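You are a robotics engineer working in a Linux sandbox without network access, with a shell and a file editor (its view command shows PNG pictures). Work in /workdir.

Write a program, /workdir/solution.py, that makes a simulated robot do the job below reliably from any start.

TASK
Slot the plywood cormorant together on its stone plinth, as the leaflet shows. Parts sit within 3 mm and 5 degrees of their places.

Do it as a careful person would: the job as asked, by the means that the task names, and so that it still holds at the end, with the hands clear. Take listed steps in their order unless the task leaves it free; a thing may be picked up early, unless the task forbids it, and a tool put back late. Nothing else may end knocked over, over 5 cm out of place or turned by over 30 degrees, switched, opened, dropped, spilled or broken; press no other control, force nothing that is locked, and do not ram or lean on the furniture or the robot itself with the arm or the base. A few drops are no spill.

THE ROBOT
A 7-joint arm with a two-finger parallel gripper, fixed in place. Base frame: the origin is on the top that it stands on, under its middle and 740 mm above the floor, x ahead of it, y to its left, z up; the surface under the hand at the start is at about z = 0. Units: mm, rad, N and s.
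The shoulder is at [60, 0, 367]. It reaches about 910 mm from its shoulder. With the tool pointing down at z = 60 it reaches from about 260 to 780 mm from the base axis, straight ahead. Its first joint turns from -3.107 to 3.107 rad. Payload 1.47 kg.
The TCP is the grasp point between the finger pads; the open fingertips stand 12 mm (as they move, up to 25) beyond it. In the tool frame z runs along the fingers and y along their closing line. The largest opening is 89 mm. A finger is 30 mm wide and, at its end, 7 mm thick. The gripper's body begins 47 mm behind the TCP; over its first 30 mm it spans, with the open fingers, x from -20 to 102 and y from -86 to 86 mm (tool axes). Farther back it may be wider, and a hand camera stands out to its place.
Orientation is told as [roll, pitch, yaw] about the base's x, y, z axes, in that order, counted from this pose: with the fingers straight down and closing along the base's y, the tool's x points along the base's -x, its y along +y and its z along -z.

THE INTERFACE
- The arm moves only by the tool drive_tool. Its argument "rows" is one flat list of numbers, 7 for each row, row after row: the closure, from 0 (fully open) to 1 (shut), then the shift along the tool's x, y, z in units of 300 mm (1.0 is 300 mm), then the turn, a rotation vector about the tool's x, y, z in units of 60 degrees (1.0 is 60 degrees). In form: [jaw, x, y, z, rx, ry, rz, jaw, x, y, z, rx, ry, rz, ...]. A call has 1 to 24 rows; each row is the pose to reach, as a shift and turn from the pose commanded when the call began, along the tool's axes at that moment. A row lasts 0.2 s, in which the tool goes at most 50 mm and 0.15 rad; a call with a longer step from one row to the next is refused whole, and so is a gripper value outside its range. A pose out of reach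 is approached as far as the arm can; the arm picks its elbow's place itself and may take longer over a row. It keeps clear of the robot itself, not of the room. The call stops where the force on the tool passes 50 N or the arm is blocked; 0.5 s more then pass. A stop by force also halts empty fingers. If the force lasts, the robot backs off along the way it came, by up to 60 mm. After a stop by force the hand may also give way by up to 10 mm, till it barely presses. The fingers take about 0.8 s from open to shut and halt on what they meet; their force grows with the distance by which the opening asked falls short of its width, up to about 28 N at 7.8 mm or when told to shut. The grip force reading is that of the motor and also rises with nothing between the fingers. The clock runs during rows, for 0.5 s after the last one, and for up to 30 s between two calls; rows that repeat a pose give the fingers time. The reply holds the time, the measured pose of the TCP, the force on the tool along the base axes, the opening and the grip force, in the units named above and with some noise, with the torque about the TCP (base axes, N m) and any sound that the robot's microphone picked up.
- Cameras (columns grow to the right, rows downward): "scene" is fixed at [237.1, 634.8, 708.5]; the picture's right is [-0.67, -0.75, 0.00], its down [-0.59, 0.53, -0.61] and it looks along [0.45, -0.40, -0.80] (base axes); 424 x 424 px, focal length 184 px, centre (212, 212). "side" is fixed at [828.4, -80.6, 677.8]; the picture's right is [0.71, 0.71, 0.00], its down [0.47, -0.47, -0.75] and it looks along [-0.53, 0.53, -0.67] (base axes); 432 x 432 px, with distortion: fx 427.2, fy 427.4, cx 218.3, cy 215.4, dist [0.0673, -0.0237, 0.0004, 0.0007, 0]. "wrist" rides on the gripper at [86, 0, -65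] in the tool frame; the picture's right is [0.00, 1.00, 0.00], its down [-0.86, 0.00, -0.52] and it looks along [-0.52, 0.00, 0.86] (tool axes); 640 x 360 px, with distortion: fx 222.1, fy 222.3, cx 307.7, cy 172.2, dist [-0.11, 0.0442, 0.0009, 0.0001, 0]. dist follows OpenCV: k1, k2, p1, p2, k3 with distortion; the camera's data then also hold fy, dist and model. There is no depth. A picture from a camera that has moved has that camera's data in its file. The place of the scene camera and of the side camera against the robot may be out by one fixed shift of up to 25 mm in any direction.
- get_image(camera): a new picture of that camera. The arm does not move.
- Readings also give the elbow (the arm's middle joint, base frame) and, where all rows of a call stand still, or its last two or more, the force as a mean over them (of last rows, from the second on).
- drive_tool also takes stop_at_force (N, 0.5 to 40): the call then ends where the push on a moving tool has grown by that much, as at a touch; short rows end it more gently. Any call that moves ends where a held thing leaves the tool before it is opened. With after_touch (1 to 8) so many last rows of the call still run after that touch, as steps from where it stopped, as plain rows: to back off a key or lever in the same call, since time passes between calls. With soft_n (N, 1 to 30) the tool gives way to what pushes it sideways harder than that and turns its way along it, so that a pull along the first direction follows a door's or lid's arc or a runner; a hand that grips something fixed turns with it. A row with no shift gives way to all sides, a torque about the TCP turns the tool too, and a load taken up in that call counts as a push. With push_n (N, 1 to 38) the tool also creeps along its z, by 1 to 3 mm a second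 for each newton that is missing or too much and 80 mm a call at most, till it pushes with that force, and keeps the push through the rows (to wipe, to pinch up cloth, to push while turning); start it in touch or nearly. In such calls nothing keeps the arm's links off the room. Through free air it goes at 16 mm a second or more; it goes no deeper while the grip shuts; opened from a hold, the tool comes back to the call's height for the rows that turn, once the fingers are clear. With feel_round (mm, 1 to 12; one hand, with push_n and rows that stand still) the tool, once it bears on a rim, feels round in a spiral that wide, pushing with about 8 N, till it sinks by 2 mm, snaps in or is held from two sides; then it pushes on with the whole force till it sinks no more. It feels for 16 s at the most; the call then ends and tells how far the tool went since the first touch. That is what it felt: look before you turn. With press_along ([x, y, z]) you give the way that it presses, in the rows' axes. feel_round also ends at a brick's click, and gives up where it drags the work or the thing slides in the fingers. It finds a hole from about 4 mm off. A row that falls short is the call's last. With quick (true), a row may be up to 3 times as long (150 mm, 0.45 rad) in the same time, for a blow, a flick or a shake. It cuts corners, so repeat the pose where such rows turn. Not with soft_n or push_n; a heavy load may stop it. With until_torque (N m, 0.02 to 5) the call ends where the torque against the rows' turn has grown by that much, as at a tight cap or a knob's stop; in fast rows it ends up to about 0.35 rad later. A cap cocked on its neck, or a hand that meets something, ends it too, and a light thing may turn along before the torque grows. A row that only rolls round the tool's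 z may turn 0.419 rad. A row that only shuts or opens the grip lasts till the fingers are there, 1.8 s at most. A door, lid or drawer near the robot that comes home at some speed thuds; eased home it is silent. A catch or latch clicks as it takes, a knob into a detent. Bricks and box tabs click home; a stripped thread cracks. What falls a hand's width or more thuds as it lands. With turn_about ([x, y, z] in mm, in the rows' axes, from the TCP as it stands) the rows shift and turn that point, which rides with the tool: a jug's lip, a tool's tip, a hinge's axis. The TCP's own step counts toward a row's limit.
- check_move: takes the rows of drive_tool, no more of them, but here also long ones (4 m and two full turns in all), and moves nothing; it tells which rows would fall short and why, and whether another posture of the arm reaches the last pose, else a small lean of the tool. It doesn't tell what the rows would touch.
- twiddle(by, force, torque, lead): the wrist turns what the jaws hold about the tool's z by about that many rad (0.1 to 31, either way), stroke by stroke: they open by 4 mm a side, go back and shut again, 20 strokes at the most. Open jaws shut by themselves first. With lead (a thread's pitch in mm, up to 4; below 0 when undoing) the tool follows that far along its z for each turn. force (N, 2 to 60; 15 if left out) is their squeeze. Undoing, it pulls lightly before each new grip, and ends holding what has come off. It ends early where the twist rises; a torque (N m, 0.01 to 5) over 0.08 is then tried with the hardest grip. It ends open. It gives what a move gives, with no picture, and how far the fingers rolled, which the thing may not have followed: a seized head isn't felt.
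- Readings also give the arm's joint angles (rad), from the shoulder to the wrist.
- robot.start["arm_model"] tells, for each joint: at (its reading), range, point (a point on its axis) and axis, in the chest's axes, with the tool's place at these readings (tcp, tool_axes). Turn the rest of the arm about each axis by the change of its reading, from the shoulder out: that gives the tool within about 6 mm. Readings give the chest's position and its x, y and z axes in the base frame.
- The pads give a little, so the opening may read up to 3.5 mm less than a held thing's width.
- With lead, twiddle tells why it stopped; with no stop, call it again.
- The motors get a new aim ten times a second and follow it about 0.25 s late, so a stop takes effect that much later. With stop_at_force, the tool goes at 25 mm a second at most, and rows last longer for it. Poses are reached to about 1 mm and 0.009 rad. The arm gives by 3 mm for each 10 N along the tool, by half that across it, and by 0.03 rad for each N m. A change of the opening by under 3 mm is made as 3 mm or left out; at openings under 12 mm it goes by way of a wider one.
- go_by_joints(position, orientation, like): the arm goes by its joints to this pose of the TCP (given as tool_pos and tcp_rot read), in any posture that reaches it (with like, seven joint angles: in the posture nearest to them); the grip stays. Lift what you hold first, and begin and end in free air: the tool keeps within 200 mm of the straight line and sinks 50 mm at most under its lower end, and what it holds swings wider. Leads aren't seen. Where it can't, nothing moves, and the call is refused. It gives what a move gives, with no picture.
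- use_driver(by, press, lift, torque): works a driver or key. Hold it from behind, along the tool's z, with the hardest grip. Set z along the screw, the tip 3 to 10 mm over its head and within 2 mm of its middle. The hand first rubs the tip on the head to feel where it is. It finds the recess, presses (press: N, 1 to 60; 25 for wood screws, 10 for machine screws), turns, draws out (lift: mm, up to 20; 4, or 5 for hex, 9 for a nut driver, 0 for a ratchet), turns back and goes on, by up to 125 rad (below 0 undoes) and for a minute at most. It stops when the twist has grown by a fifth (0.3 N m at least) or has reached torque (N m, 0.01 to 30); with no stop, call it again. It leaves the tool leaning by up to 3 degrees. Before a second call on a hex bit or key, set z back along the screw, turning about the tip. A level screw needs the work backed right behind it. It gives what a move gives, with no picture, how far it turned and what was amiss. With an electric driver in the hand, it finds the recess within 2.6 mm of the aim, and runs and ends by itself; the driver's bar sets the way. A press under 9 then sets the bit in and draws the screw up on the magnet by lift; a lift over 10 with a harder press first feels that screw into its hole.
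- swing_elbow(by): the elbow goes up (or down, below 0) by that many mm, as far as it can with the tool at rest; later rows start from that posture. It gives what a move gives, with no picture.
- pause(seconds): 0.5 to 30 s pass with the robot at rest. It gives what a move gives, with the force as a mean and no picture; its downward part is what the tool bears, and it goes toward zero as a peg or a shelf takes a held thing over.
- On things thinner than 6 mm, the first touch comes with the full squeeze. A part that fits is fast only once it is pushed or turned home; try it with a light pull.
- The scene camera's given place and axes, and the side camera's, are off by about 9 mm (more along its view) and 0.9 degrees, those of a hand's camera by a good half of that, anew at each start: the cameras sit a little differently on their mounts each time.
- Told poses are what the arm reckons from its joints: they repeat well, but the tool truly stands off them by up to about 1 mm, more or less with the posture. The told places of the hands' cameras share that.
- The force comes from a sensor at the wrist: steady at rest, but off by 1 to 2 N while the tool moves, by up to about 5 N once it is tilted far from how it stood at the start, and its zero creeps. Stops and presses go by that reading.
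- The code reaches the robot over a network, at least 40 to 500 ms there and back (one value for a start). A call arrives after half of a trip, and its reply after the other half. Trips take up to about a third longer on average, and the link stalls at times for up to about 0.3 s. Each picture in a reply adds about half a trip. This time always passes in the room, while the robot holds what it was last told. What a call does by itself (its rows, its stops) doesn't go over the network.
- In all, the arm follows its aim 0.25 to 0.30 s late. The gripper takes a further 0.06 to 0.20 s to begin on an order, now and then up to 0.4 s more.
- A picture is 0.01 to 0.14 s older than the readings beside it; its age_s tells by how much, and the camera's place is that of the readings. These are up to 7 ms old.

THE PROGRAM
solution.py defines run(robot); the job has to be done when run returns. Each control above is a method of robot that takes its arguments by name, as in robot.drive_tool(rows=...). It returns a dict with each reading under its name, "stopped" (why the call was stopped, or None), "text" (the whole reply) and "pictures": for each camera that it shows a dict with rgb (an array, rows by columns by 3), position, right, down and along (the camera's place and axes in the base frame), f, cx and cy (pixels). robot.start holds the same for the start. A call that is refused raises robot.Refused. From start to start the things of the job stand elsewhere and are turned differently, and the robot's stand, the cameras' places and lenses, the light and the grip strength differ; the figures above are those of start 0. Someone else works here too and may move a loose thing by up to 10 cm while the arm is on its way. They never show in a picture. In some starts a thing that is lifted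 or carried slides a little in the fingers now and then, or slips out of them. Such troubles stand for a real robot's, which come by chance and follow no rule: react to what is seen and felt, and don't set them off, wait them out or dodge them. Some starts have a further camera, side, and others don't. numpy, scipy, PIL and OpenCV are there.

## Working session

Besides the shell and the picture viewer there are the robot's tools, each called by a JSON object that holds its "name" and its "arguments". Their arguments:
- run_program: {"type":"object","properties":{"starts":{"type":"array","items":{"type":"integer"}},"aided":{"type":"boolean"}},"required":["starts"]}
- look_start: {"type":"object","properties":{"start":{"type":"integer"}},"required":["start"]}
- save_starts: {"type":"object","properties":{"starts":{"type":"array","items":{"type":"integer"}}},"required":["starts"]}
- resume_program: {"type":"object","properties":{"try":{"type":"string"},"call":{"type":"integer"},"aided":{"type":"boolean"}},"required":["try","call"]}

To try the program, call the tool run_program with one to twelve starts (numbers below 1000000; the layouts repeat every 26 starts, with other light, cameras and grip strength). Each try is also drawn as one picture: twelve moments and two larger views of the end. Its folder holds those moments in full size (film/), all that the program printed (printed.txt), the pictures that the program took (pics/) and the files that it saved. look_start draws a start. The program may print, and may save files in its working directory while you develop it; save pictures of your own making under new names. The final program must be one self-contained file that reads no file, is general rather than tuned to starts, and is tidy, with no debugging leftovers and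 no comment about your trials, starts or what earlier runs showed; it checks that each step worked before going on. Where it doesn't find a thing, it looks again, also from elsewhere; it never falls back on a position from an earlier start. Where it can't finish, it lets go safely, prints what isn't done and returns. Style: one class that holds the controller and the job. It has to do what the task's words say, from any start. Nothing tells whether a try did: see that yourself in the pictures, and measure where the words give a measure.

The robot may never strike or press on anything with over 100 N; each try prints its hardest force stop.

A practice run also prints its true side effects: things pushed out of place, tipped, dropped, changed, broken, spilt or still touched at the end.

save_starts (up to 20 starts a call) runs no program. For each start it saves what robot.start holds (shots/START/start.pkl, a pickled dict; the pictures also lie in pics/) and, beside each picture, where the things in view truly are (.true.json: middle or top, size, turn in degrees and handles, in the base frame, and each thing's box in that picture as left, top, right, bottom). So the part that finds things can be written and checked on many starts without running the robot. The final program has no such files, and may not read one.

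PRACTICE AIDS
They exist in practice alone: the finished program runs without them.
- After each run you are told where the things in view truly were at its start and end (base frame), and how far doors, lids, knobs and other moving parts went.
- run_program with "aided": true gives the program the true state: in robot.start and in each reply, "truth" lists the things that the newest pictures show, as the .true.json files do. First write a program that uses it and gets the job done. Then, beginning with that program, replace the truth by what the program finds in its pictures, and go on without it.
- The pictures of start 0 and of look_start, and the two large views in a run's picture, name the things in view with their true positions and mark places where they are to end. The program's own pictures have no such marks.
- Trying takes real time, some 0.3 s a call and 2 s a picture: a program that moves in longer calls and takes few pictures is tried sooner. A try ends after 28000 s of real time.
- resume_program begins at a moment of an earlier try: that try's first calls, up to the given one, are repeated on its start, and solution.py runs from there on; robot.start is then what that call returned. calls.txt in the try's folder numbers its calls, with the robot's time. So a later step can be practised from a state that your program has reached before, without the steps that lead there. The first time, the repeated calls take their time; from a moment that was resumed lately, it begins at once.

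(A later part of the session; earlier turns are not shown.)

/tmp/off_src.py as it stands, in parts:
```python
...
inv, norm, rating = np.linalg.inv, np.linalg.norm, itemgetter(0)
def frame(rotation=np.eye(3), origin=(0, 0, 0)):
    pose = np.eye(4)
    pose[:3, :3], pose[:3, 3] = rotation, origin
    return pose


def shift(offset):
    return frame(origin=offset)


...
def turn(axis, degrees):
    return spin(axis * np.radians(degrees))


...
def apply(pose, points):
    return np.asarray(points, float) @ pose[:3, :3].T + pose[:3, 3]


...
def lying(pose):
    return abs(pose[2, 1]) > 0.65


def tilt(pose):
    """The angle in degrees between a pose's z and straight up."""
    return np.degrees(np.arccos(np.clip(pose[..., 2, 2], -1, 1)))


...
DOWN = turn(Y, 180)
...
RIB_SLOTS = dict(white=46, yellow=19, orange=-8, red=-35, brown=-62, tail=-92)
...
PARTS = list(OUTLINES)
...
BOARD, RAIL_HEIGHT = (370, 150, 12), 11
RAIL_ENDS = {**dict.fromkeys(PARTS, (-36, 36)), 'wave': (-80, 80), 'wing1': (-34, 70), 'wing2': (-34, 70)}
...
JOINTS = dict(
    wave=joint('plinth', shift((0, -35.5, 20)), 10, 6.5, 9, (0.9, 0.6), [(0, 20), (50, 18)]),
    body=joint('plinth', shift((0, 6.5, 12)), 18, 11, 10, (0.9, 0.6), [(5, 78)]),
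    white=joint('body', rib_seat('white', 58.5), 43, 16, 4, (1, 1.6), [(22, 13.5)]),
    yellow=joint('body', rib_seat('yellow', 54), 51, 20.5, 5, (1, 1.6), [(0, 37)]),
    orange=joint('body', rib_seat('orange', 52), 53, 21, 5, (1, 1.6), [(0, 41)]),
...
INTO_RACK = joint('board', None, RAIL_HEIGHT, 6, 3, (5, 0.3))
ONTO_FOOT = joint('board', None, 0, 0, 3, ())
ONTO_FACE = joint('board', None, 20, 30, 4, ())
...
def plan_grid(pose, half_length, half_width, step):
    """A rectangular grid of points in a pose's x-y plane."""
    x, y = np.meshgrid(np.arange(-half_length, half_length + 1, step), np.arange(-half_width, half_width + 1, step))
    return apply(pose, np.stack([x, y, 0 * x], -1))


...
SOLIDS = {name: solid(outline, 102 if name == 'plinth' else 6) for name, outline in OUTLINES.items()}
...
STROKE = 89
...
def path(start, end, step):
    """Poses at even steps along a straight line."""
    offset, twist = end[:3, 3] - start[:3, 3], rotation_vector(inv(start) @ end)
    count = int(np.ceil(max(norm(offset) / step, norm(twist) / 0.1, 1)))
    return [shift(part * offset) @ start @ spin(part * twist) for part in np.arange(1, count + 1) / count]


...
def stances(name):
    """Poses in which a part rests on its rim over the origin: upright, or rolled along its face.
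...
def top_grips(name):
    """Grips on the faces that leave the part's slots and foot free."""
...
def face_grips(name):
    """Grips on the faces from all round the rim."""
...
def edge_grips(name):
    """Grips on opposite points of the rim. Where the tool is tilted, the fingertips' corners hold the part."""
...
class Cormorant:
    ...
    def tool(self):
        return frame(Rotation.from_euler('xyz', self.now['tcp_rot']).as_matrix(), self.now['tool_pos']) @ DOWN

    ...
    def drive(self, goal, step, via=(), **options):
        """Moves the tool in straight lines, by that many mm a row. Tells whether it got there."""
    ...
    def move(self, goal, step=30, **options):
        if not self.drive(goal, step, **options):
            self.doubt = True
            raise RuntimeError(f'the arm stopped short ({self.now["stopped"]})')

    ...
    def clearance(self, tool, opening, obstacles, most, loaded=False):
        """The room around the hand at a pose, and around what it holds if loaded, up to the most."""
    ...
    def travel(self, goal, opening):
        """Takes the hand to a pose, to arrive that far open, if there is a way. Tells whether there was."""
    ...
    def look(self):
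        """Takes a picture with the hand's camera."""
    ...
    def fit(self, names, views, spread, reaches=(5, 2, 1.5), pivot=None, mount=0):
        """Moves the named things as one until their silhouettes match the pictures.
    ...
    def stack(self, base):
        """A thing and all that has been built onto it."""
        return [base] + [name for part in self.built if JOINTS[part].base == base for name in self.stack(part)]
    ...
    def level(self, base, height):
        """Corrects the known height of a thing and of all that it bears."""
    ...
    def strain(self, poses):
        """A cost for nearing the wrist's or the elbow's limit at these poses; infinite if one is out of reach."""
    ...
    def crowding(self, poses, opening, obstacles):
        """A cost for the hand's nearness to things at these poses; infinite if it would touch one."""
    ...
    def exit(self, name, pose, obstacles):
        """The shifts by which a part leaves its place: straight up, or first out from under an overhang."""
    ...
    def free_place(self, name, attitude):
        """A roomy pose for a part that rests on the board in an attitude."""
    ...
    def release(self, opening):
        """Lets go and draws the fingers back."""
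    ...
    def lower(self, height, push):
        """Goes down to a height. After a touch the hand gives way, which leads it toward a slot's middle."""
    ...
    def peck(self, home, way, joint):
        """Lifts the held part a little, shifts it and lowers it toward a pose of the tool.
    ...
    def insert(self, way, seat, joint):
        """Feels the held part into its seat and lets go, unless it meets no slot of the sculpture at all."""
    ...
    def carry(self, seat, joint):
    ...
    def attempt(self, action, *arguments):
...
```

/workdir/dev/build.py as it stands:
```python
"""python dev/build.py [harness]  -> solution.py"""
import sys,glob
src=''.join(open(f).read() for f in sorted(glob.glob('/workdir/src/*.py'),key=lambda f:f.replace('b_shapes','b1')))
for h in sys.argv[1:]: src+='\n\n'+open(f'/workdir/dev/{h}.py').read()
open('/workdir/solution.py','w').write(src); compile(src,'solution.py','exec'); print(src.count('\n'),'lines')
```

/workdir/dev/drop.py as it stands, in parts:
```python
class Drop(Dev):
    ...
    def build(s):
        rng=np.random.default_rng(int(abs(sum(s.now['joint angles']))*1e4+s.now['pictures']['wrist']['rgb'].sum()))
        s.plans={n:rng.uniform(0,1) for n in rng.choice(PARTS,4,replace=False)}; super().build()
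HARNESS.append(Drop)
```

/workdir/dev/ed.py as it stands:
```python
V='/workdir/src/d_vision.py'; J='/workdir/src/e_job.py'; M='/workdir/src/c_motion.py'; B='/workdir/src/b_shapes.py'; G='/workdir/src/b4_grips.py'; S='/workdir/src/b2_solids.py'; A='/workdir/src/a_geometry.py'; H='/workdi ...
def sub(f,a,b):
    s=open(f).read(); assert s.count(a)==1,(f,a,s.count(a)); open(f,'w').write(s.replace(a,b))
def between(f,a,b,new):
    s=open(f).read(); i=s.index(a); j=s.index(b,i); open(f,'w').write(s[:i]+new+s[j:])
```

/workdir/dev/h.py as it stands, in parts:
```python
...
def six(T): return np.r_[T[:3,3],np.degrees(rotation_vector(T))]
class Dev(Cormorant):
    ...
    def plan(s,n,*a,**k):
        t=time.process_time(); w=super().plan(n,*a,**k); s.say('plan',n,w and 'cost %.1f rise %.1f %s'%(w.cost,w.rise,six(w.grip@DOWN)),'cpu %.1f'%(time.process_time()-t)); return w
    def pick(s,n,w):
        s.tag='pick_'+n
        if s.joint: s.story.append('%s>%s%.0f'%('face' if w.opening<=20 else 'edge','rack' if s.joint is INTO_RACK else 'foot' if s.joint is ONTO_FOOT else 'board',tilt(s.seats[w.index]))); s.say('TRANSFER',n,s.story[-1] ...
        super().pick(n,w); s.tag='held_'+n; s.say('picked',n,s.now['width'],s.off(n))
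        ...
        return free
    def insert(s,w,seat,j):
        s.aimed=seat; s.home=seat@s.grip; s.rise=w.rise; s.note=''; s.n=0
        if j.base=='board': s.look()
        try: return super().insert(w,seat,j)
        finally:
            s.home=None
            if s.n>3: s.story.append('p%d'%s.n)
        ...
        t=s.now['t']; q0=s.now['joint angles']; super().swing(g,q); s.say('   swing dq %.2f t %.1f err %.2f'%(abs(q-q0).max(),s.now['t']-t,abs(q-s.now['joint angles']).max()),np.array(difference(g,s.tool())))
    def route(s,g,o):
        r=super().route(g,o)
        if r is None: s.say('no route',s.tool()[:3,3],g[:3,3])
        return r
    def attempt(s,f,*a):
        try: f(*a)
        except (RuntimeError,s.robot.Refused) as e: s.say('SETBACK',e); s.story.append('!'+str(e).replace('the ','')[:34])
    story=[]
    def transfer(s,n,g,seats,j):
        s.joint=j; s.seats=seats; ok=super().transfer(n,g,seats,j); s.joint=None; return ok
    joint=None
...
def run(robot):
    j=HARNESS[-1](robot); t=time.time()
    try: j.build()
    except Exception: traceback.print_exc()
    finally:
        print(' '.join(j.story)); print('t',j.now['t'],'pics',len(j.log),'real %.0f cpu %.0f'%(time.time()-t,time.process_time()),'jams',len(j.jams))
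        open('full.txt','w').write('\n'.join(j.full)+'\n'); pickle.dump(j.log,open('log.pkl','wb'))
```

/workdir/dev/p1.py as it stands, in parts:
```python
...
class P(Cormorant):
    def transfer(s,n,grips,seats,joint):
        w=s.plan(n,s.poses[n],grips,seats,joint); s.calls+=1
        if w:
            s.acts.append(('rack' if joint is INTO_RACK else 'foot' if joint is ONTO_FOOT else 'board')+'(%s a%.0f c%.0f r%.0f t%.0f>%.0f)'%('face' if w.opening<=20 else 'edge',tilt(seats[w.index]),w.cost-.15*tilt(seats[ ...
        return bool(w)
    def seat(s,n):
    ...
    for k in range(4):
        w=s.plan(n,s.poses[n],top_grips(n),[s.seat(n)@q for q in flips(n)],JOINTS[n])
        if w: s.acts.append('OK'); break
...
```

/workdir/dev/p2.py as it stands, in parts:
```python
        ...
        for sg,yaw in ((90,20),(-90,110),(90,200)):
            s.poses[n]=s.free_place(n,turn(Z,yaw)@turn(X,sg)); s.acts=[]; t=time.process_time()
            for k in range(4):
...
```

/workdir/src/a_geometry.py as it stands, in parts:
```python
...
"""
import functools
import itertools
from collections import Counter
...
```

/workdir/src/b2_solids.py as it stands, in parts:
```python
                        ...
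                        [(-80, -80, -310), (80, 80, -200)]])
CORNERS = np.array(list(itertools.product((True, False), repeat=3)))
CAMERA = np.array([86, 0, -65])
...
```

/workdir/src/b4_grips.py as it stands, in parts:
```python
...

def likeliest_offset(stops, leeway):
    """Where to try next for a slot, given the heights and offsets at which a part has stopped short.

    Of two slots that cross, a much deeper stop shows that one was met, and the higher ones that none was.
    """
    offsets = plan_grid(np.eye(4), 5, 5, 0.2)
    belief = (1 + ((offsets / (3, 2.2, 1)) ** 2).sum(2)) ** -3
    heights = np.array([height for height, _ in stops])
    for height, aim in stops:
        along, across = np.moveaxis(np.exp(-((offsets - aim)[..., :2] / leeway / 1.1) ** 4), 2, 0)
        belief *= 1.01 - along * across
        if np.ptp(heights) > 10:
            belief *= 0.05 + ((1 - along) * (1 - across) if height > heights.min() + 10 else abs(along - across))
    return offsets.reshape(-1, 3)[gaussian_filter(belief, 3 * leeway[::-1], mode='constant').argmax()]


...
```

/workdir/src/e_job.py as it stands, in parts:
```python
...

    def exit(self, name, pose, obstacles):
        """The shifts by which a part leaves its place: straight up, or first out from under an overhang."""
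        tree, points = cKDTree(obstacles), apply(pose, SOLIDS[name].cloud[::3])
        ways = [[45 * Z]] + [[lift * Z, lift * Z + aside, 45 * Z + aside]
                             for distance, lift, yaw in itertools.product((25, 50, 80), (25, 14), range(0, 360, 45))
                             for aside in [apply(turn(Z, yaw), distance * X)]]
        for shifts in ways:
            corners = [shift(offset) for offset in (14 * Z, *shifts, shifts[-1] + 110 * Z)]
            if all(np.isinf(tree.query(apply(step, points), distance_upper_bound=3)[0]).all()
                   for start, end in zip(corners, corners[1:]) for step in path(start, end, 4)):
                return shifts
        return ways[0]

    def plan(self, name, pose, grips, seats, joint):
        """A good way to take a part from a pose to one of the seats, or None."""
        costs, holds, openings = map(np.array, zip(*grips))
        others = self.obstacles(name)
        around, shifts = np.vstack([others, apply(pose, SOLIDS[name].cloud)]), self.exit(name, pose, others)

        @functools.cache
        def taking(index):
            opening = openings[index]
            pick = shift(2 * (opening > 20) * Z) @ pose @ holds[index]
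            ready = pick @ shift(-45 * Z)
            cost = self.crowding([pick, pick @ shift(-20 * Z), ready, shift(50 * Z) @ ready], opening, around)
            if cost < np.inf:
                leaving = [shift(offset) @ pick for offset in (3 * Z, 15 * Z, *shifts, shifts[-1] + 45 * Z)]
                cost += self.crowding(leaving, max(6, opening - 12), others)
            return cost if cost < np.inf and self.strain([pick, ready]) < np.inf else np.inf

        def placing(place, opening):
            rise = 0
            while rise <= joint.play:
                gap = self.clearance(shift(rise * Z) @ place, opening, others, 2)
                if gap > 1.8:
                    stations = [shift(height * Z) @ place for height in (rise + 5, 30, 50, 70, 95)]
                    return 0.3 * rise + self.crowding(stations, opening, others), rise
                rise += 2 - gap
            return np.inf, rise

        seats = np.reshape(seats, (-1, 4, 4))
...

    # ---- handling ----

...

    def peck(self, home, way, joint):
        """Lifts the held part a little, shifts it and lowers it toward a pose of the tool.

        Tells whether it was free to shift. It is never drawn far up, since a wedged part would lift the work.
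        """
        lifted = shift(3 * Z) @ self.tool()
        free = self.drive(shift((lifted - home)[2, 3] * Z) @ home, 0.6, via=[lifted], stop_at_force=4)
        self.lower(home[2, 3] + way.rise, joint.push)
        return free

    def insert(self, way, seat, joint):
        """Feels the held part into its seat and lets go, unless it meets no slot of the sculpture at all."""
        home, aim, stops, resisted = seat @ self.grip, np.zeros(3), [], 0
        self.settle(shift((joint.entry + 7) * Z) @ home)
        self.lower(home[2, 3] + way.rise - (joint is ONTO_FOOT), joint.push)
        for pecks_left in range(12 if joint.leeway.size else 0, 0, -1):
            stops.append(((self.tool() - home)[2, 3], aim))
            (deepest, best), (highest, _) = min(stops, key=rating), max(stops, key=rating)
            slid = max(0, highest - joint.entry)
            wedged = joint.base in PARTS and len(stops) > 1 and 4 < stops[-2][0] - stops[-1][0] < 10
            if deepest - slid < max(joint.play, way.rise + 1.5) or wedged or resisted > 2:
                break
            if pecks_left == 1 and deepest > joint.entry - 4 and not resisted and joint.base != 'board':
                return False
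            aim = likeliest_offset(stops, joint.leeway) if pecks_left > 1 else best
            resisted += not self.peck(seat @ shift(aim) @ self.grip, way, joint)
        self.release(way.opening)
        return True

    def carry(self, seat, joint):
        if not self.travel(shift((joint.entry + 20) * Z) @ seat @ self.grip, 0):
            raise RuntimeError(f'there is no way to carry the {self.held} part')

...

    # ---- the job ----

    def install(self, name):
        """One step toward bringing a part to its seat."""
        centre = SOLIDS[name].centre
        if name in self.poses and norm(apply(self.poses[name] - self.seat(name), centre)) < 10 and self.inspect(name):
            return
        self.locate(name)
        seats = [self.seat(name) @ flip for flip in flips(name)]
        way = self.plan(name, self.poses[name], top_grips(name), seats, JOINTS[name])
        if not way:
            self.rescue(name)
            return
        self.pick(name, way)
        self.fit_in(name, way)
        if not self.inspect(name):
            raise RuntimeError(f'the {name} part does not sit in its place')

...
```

```bash
cd /workdir/dev && python - <<'E'
from ed import *
sub(S,"CORNERS = np","""HAND_BALLS = np.array([(0, 0, -60, 25), (0, 55, -55, 18), (0, -55, -55, 18), (0, 0, -130, 48), (93, 0, -80, 28),
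                       (0, 0, -250, 85)])
SHOULDER = np.array([60, 0, 367])
CORNERS = np""")
sub(G,"""

def likeliest_offset""",'''

def slant_cost(tools):
    """A cost for the tool's slant from straight down; infinite where the hand would lie nearly level."""
    slants = 180 - tilt(tools)
    return np.where(slants < 65, 0.15 * np.maximum(slants - 35, 0), np.inf)


def likeliest_offset''')
between(J,'    def exit(','    # ---- handling ----','''    def exit(self, name, pose, obstacles):
        """The shifts by which a part leaves its place: straight up, or first out from under an overhang."""
        points = apply(pose, SOLIDS[name].cloud[::3])
        ways = [[45 * Z]] + [[lift * Z, lift * Z + aside, 45 * Z + aside]
                             for distance, lift, yaw in itertools.product((25, 50, 80), (25, 14), range(0, 360, 45))
                             for aside in [apply(turn(Z, yaw), distance * X)]]
        for shifts in ways:
            corners = [shift(offset) for offset in (14 * Z, *shifts, shifts[-1] + 110 * Z)]
            if all(np.isinf(obstacles.query(apply(step, points), distance_upper_bound=3)[0]).all()
                   for start, end in zip(corners, corners[1:]) for step in path(start, end, 4)):
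                return shifts
        return ways[0]

    def berths(self, grip, opening, seats, play, obstacles, trials):
        """Tries the seats that seem roomiest for a grip.

        Yields the cost, the seat, and by how much, up to the play, the hand has to stop short of it.
        """
        costs = slant_cost(seats @ grip) + 0.15 * tilt(seats)
        seats, costs = seats[costs < np.inf], costs[costs < np.inf]
        balls = np.einsum('nij,bj->nbi', (seats @ grip)[:, :3], np.insert(HAND_BALLS[:, :3], 3, 1, axis=1))
        room = (obstacles.query(balls, distance_upper_bound=110)[0] - HAND_BALLS[:, 3]).min(1, initial=25)
        stretch = np.maximum(abs(norm(balls[:, -1] - SHOULDER, axis=1) - 480) - 130, 0)
        for index in np.argsort(costs - 0.4 * room + 0.1 * stretch + self.random.uniform(0, 3, len(seats)))[:trials]:
            place, rise = seats[index] @ grip, 0
            while rise <= play and (gap := self.clearance(shift(rise * Z) @ place, opening, obstacles.data, 2)) < 1.8:
                rise += 2 - gap
            if rise <= play:
                stations = [shift(height * Z) @ place for height in (rise + 5, 30, 50, 70, 95)]
                cost = costs[index] + 0.3 * rise + self.crowding(stations, opening, obstacles.data)
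                if cost < np.inf and (strain := self.strain([place, shift(50 * Z) @ place])) < np.inf:
                    yield cost + strain, seats[index], rise

    def plan(self, name, grips, seats, joint):
        """A good way to take a part to one of the seats, or None."""
        pose, others, seats = self.poses[name], cKDTree(self.obstacles(name)), np.reshape(seats, (-1, 4, 4))
        around, shifts = np.vstack([others.data, apply(pose, SOLIDS[name].cloud)]), self.exit(name, pose, others)
        best, limit = None, np.inf
        for cost, grip, opening in sorted(((cost + slant_cost(pose @ grip), grip, opening)
                                           for cost, grip, opening in grips), key=rating):
            if cost >= limit:
                break
            cost += slant_cost(seats[::1 + len(seats) // 200] @ grip).min(initial=np.inf) / 2
            pick = shift(2 * (opening > 20) * Z) @ pose @ grip
            ready = pick @ shift(-45 * Z)
            if cost < limit:
                cost += self.crowding([pick, pick @ shift(-20 * Z), ready, shift(50 * Z) @ ready], opening, around)
            if cost < limit:
                leaving = [shift(offset) @ pick for offset in (3 * Z, 15 * Z, *shifts, shifts[-1] + 45 * Z)]
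                cost += self.crowding(leaving, max(6, opening - 12), others.data)
            if cost < limit:
                cost += self.strain([pick, ready, shift(45 * Z) @ pick])
            for extra, seat, rise in self.berths(grip, opening, seats, joint.play, others, 12) if cost < limit else ():
                if cost + extra < limit:
                    limit = cost + extra - 0.3
                    best = SimpleNamespace(grip=grip, opening=opening, exit=shifts, seat=seat, rise=rise, joint=joint)
        return best

    def free_seats(self, name, attitudes):
        """Poses on the bare board with room for a part, in these attitudes turned every way about the vertical."""
        shape, obstacles, seats = SOLIDS[name], self.obstacles(name), []
        low = cKDTree(obstacles[(obstacles[:, 2] > self.ground + 3) & (obstacles[:, 2] < 130), :2])
        places = plan_grid(self.board, *BOARD[:2], 25).reshape(-1, 3)
        for yaw, attitude in itertools.product(range(0, 360, 20), attitudes):
            pose = turn(Z, yaw) @ frame(attitude[:3, :3]) @ shift(-shape.centre)
            points = apply(pose, shape.cloud)
            spread = places[:, None] + points[::len(points) // 60]
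            free = np.isinf(low.query(spread[..., :2], distance_upper_bound=12)[0]).all(1)
            free &= (abs(apply(inv(self.board), places)[:, :2]) < np.subtract(BOARD[:2], 20)).all(1)
            seats += [shift(place - points[:, 2].min() * Z) @ pose for place in places[free]]
        return np.reshape(seats, (-1, 4, 4))

    def stands(self, name, least=-1):
        """Seats in which a part stands upright, or with its z rising by more than least, each lot with its joint.

        They lie in the empty racks and, for the low parts, on the bare board.
        """
        def empty(rack):
            return all(norm(apply(pose, SOLIDS[other].centre)[:2] - rack[:2, 3]) > 35
                       for other, pose in self.poses.items() if other != name)

        poses = [stance for stance in stances(name) if stance[2, 2] > min(least, 0.99)]
        racks = [rack @ shift(np.mean(RAIL_ENDS[other]) * X) for other, rack in self.racks.items()
                 if other == name or name != 'body']
        racked = [rack @ turn(Z, flip) @ pose for rack in filter(empty, racks) for flip in (0, 180) for pose in poses]
        free = self.free_seats(name, [pose for pose in poses if name in RIB_SLOTS and tilt(pose) < 35])
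        return [(np.reshape(racked, (-1, 4, 4)), INTO_RACK), (free, ONTO_FOOT)]

    def handy_seats(self, name, grips, stands):
        """Flat poses on the board from which a part can be taken to one of the stands."""
        flat = shift((self.ground + 3) * Z) @ turn(X, np.copysign(90, self.poses[name][2, 1]))
        flat = shift(self.board[:3, 3] * (1, 1, 0)) @ flat
        seats, others, found = self.free_seats(name, [flat]), cKDTree(self.obstacles(name)), []
        cloud = apply(flat, SOLIDS[name].cloud)
        for cost, grip, opening in sorted(grips, key=lambda grip: grip[0] + slant_cost(flat @ grip[1])):
            if len(found) > 60 or slant_cost(flat @ grip) == np.inf:
                break
            if self.clearance(shift(2 * Z) @ flat @ grip, opening, cloud, 1) > 0.7:
                onward = (berth for stand, joint in stands
                          for berth in self.berths(grip, opening, stand, joint.play, others, 6))
                if next(onward, None):
                    found += [seat for _, seat, _ in self.berths(grip, opening, seats, 4, others, 12)]
        return found

''')
between(J,'    def carry(','    # ---- the job ----','''    def carry(self, way):
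        if not self.travel(shift((way.joint.entry + 20) * Z) @ way.seat @ self.grip, 0):
            raise RuntimeError(f'there is no way to carry the {self.held} part')

    def aim(self, name, way):
        """Corrects the sculpture's place across a part's slot by a picture. Tells whether it shows there."""
        base, seat = way.joint.base, self.seat(name)
        names = ['orange', 'yellow', 'red'] if base == 'orange' else self.stack(base)
        poses, support = self.fit(names, [self.look()], (0, 2, 0, 0, 0, 0.5 * (base == 'plinth')), pivot=seat)
        if support > 0.18:
            self.poses.update(poses)
            way.seat = self.seat(name) @ inv(seat) @ way.seat
        return support > 0.18

    def fit_in(self, name, way):
        """Slots the held part into the sculpture."""
        self.carry(way)
        hover = self.tool()
        if not self.aim(name, way):
            self.doubt = True
            raise RuntimeError('the sculpture is not where it was')
        if not self.insert(way):
            self.move(hover, 5, stop_at_force=15)
            raise RuntimeError(f'the {name} part does not go in')

    def set_down(self, way):
        self.carry(way)
        self.insert(way)

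    def put_back(self):
        """Stands the held part in an empty rack or, failing that, sets it down wherever it can."""
        name, opening = self.held, min(self.now['width'] + 10, STROKE)
        self.drive(shift(20 * Z) @ self.tool(), 5, stop_at_force=15)
        for seats, joint in (*self.stands(name), (self.free_seats(name, [self.poses[name]]), ONTO_FACE)):
            way = self.held and self.plan(name, [(0, self.grip, opening)], seats, joint)
            if way:
                self.attempt(self.set_down, way)
        if self.held:
            self.lower(self.ground, ONTO_FACE.push)
            self.release(opening)
            self.doubt = True

    def transfer(self, name, grips, seats, joint):
        """Moves a part to one of the seats, if there is a way. Tells whether there was."""
        way = self.plan(name, grips, seats, joint)
        if way:
            self.pick(name, way)
            self.set_down(way)
        return bool(way)

    def rescue(self, name):
        """Brings a part that cannot be fitted from where it is one step on: onto its foot, or to a better place."""
        pose, grips = self.poses[name], [*face_grips(name), *edge_grips(name)]
        stands = self.stands(name)[::-1] if lying(pose) else self.stands(name, pose[2, 2] + 0.2)
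        if not (any(self.transfer(name, grips, *stand) for stand in stands)
                or self.transfer(name, grips, self.handy_seats(name, grips, self.stands(name)), ONTO_FACE)
                or self.transfer(name, grips, self.free_seats(name, [pose]), ONTO_FACE)):
            raise RuntimeError(f'the {name} part cannot be taken from where it is')

''')
sub(J,"way = self.plan(name, self.poses[name], top_grips(name), seats, JOINTS[name])","way = self.plan(name, top_grips(name), seats, JOINTS[name])")
sub(J,"""    def peck(self, home, way, joint):
        \"\"\"Lifts the held part a little, shifts it and lowers it toward a pose of the tool.""","""    def peck(self, way, offset):
        \"\"\"Lifts the held part a little, shifts it to an offset from its seat and lowers it.""")
sub(J,"        lifted = shift(3 * Z) @ self.tool()\n","        home, lifted = way.seat @ shift(offset) @ self.grip, shift(3 * Z) @ self.tool()\n")
sub(J,"""        self.lower(home[2, 3] + way.rise, joint.push)
        return free""","""        self.lower(home[2, 3] + way.rise, way.joint.push)
        return free""")
sub(J,"def insert(self, way, seat, joint):","def insert(self, way):")
sub(J,"home, aim, stops, resisted = seat @ self.grip, np.zeros(3), [], 0","joint, home, aim, stops, resisted = way.joint, way.seat @ self.grip, np.zeros(3), [], 0")
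sub(J,"self.peck(seat @ shift(aim) @ self.grip, way, joint)","self.peck(way, aim)")
sub(A,"import functools\n","")
sub(H,"""    def insert(s,w,seat,j):
""","""    def insert(s,w):
        seat,j=w.seat,w.joint
""")
sub(H,"super().insert(w,seat,j)","super().insert(w)")
sub(H,"w and 'cost %.1f rise %.1f %s'%(w.cost,w.rise,six(w.grip@DOWN))","w and 'rise %.1f %s'%(w.rise,six(w.grip@DOWN))")
s=open(H).read().replace('s.seats[w.index]','w.seat'); open(H,'w').write(s)
P1='/workdir/dev/p1.py'
between(P1,"        w=s.plan(n,s.poses[n],grips","        return bool(w)","""        w=s.plan(n,grips,seats,joint); s.calls+=1
        if w:
            s.acts.append(('rack' if joint is INTO_RACK else 'foot' if joint is ONTO_FOOT else 'board')+'(%s a%.0f r%.0f t%.0f>%.0f)'%('face' if w.opening<=20 else 'edge',tilt(w.seat),w.rise,*[np.degrees(np.arccos(-(T@w.grip)[2,2])) for T in (s.poses[n],w.seat)])); s.poses[n]=shift(np.r_[s.random.normal(0,1.5,2),0])@w.seat@turn(Y,s.random.normal()*2*(joint is ONTO_FACE))
""")
sub(P1,"s.plan(n,s.poses[n],top_grips(n)","s.plan(n,top_grips(n)")
sub('/workdir/dev/p2.py',"s.plan(n,s.poses[n],top_grips(n)","s.plan(n,top_grips(n)")
sub('/workdir/dev/p2.py',"s.poses[n]=s.free_place(n,turn(Z,yaw)@turn(X,sg))","s.poses[n]=s.random.choice(s.free_seats(n,[turn(X,sg)]))")
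E
export OMP_NUM_THREADS=1; (timeout 570 python p2.py 019_start3,019_start22 orange,white,brown,tail,body > /tmp/p0.txt 2>&1 & timeout 570 python p2.py 019_start3,019_start22 yellow,red,wing1,wave > /tmp/p1.txt 2>&1; wait); cat /tmp/p0.txt /tmp/p1.txt
```

```text
start3 orange board(edge a90 r0 t32>32) foot(edge a0 r0 t50>50) OK 25s
start3 orange board(edge a90 r0 t32>32) foot(edge a0 r0 t32>59) OK 46s
start3 orange rack(edge a60 r0 t62>35) rack(edge a30 r1 t28>37) OK 18s
start3 white board(edge a90 r1 t32>32) foot(edge a0 r0 t56>38) OK 30s
start3 white board(edge a90 r1 t0>0) foot(edge a0 r0 t50>40) OK 55s
start3 white board(edge a90 r1 t32>32) foot(edge a0 r0 t50>40) OK 32s
start3 brown board(edge a90 r1 t0>0) foot(edge a0 r0 t56>36) OK 27s
start3 brown rack(edge a60 r5 t56>35) rack(face a30 r0 t10>40) OK 11s
start3 brown board(edge a90 r2 t25>25) rack(edge a30 r4 t56>34) OK 21s
start3 tail foot(edge a0 r0 t56>42) OK 5s
start3 tail board(edge a90 r1 t0>0) foot(edge a0 r0 t32>58) OK 47s
start3 tail board(edge a90 r1 t25>25) foot(edge a0 r0 t56>42) OK 17s
start3 body rack(edge a3 r0 t56>35) OK 5s
start3 body rack(edge a3 r0 t32>60) OK 6s
start3 body rack(edge a3 r0 t50>64) OK 7s
start22 orange rack(edge a60 r5 t50>59) OK 4s
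start22 orange NONE 21s
start22 orange foot(edge a30 r0 t50>41) OK 6s
start22 white board(edge a90 r1 t0>0) foot(edge a0 r0 t50>42) OK 54s
start22 white board(edge a90 r1 t25>25) foot(edge a0 r0 t56>38) OK 51s
start22 white foot(edge a0 r0 t50>40) OK 5s
start22 brown board(edge a90 r1 t0>0) foot(edge a0 r0 t56>36) OK 26s
start3 yellow foot(edge a0 r0 t50>52) OK 6s
start3 yellow board(edge a90 r0 t25>25) foot(edge a0 r0 t32>58) OK 52s
start3 yellow foot(edge a0 r0 t32>59) OK 5s
start3 red board(edge a90 r1 t32>32) foot(edge a0 r0 t50>40) OK 20s
start3 red foot(edge a30 r0 t50>50) OK 3s
start3 red board(edge a90 r1 t25>25) foot(edge a0 r0 t32>59) OK 15s
start3 wing1 rack(edge a5 r0 t50>63) OK 8s
start3 wing1 rack(edge a101 r0 t32>64) OK 6s
start3 wing1 rack(edge a5 r0 t50>45) OK 13s
start3 wave rack(edge a90 r0 t50>52) OK 11s
start3 wave rack(edge a90 r0 t50>40) OK 10s
start3 wave rack(edge a90 r0 t50>39) OK 10s
start22 yellow rack(edge a60 r1 t50>45) OK 3s
start22 yellow board(edge a90 r0 t0>0) foot(edge a0 r0 t32>59) OK 48s
start22 yellow board(edge a90 r1 t32>32) foot(edge a30 r0 t50>42) OK 21s
start22 red board(edge a90 r0 t0>0) foot(edge a0 r0 t32>58) OK 58s
start22 red foot(edge a0 r0 t32>58) OK 7s
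start22 red board(edge a90 r0 t0>0) foot(edge a30 r0 t56>35) OK 39s
start22 wing1 rack(edge a101 r0 t32>64) rack(edge a5 r0 t45>64) OK 7s
start22 wing1 board(edge a90 r0 t25>25) rack(edge a74 r0 t32>62) board(edge a74 r0 t39>39) OK 50s
start22 wing1 board(edge a90 r0 t25>25) rack(edge a101 r0 t32>63) rack(edge a5 r0 t45>64) OK 30s
start22 wave rack(edge a90 r0 t50>40) OK 7s
start22 wave rack(edge a90 r0 t32>58) OK 7s
start22 wave rack(edge a90 r0 t32>59) OK 5s
```

```bash
cd /workdir && python - <<'E'
import sys; sys.path.insert(0,'dev')
from ed import *
D='/workdir/dev/drop.py'
sub(D,"for n in rng.choice(PARTS,4,replace=False)}","for n in (rng.choice(list(RIB_SLOTS)),rng.choice(PARTS))}")
sub(H,"    story=[]\n","""    story=[]; cap=1900
    def step(s):
        if s.now['t']>s.cap and not s.held: raise TimeoutError('cap')
        super().step()
""")
sub(H,"    except Exception: traceback.print_exc()","    except TimeoutError: print('CAP',j.built[-1:])\n    except Exception: traceback.print_exc()")
E
python dev/build.py h drop
```

```text
1491 lines
```

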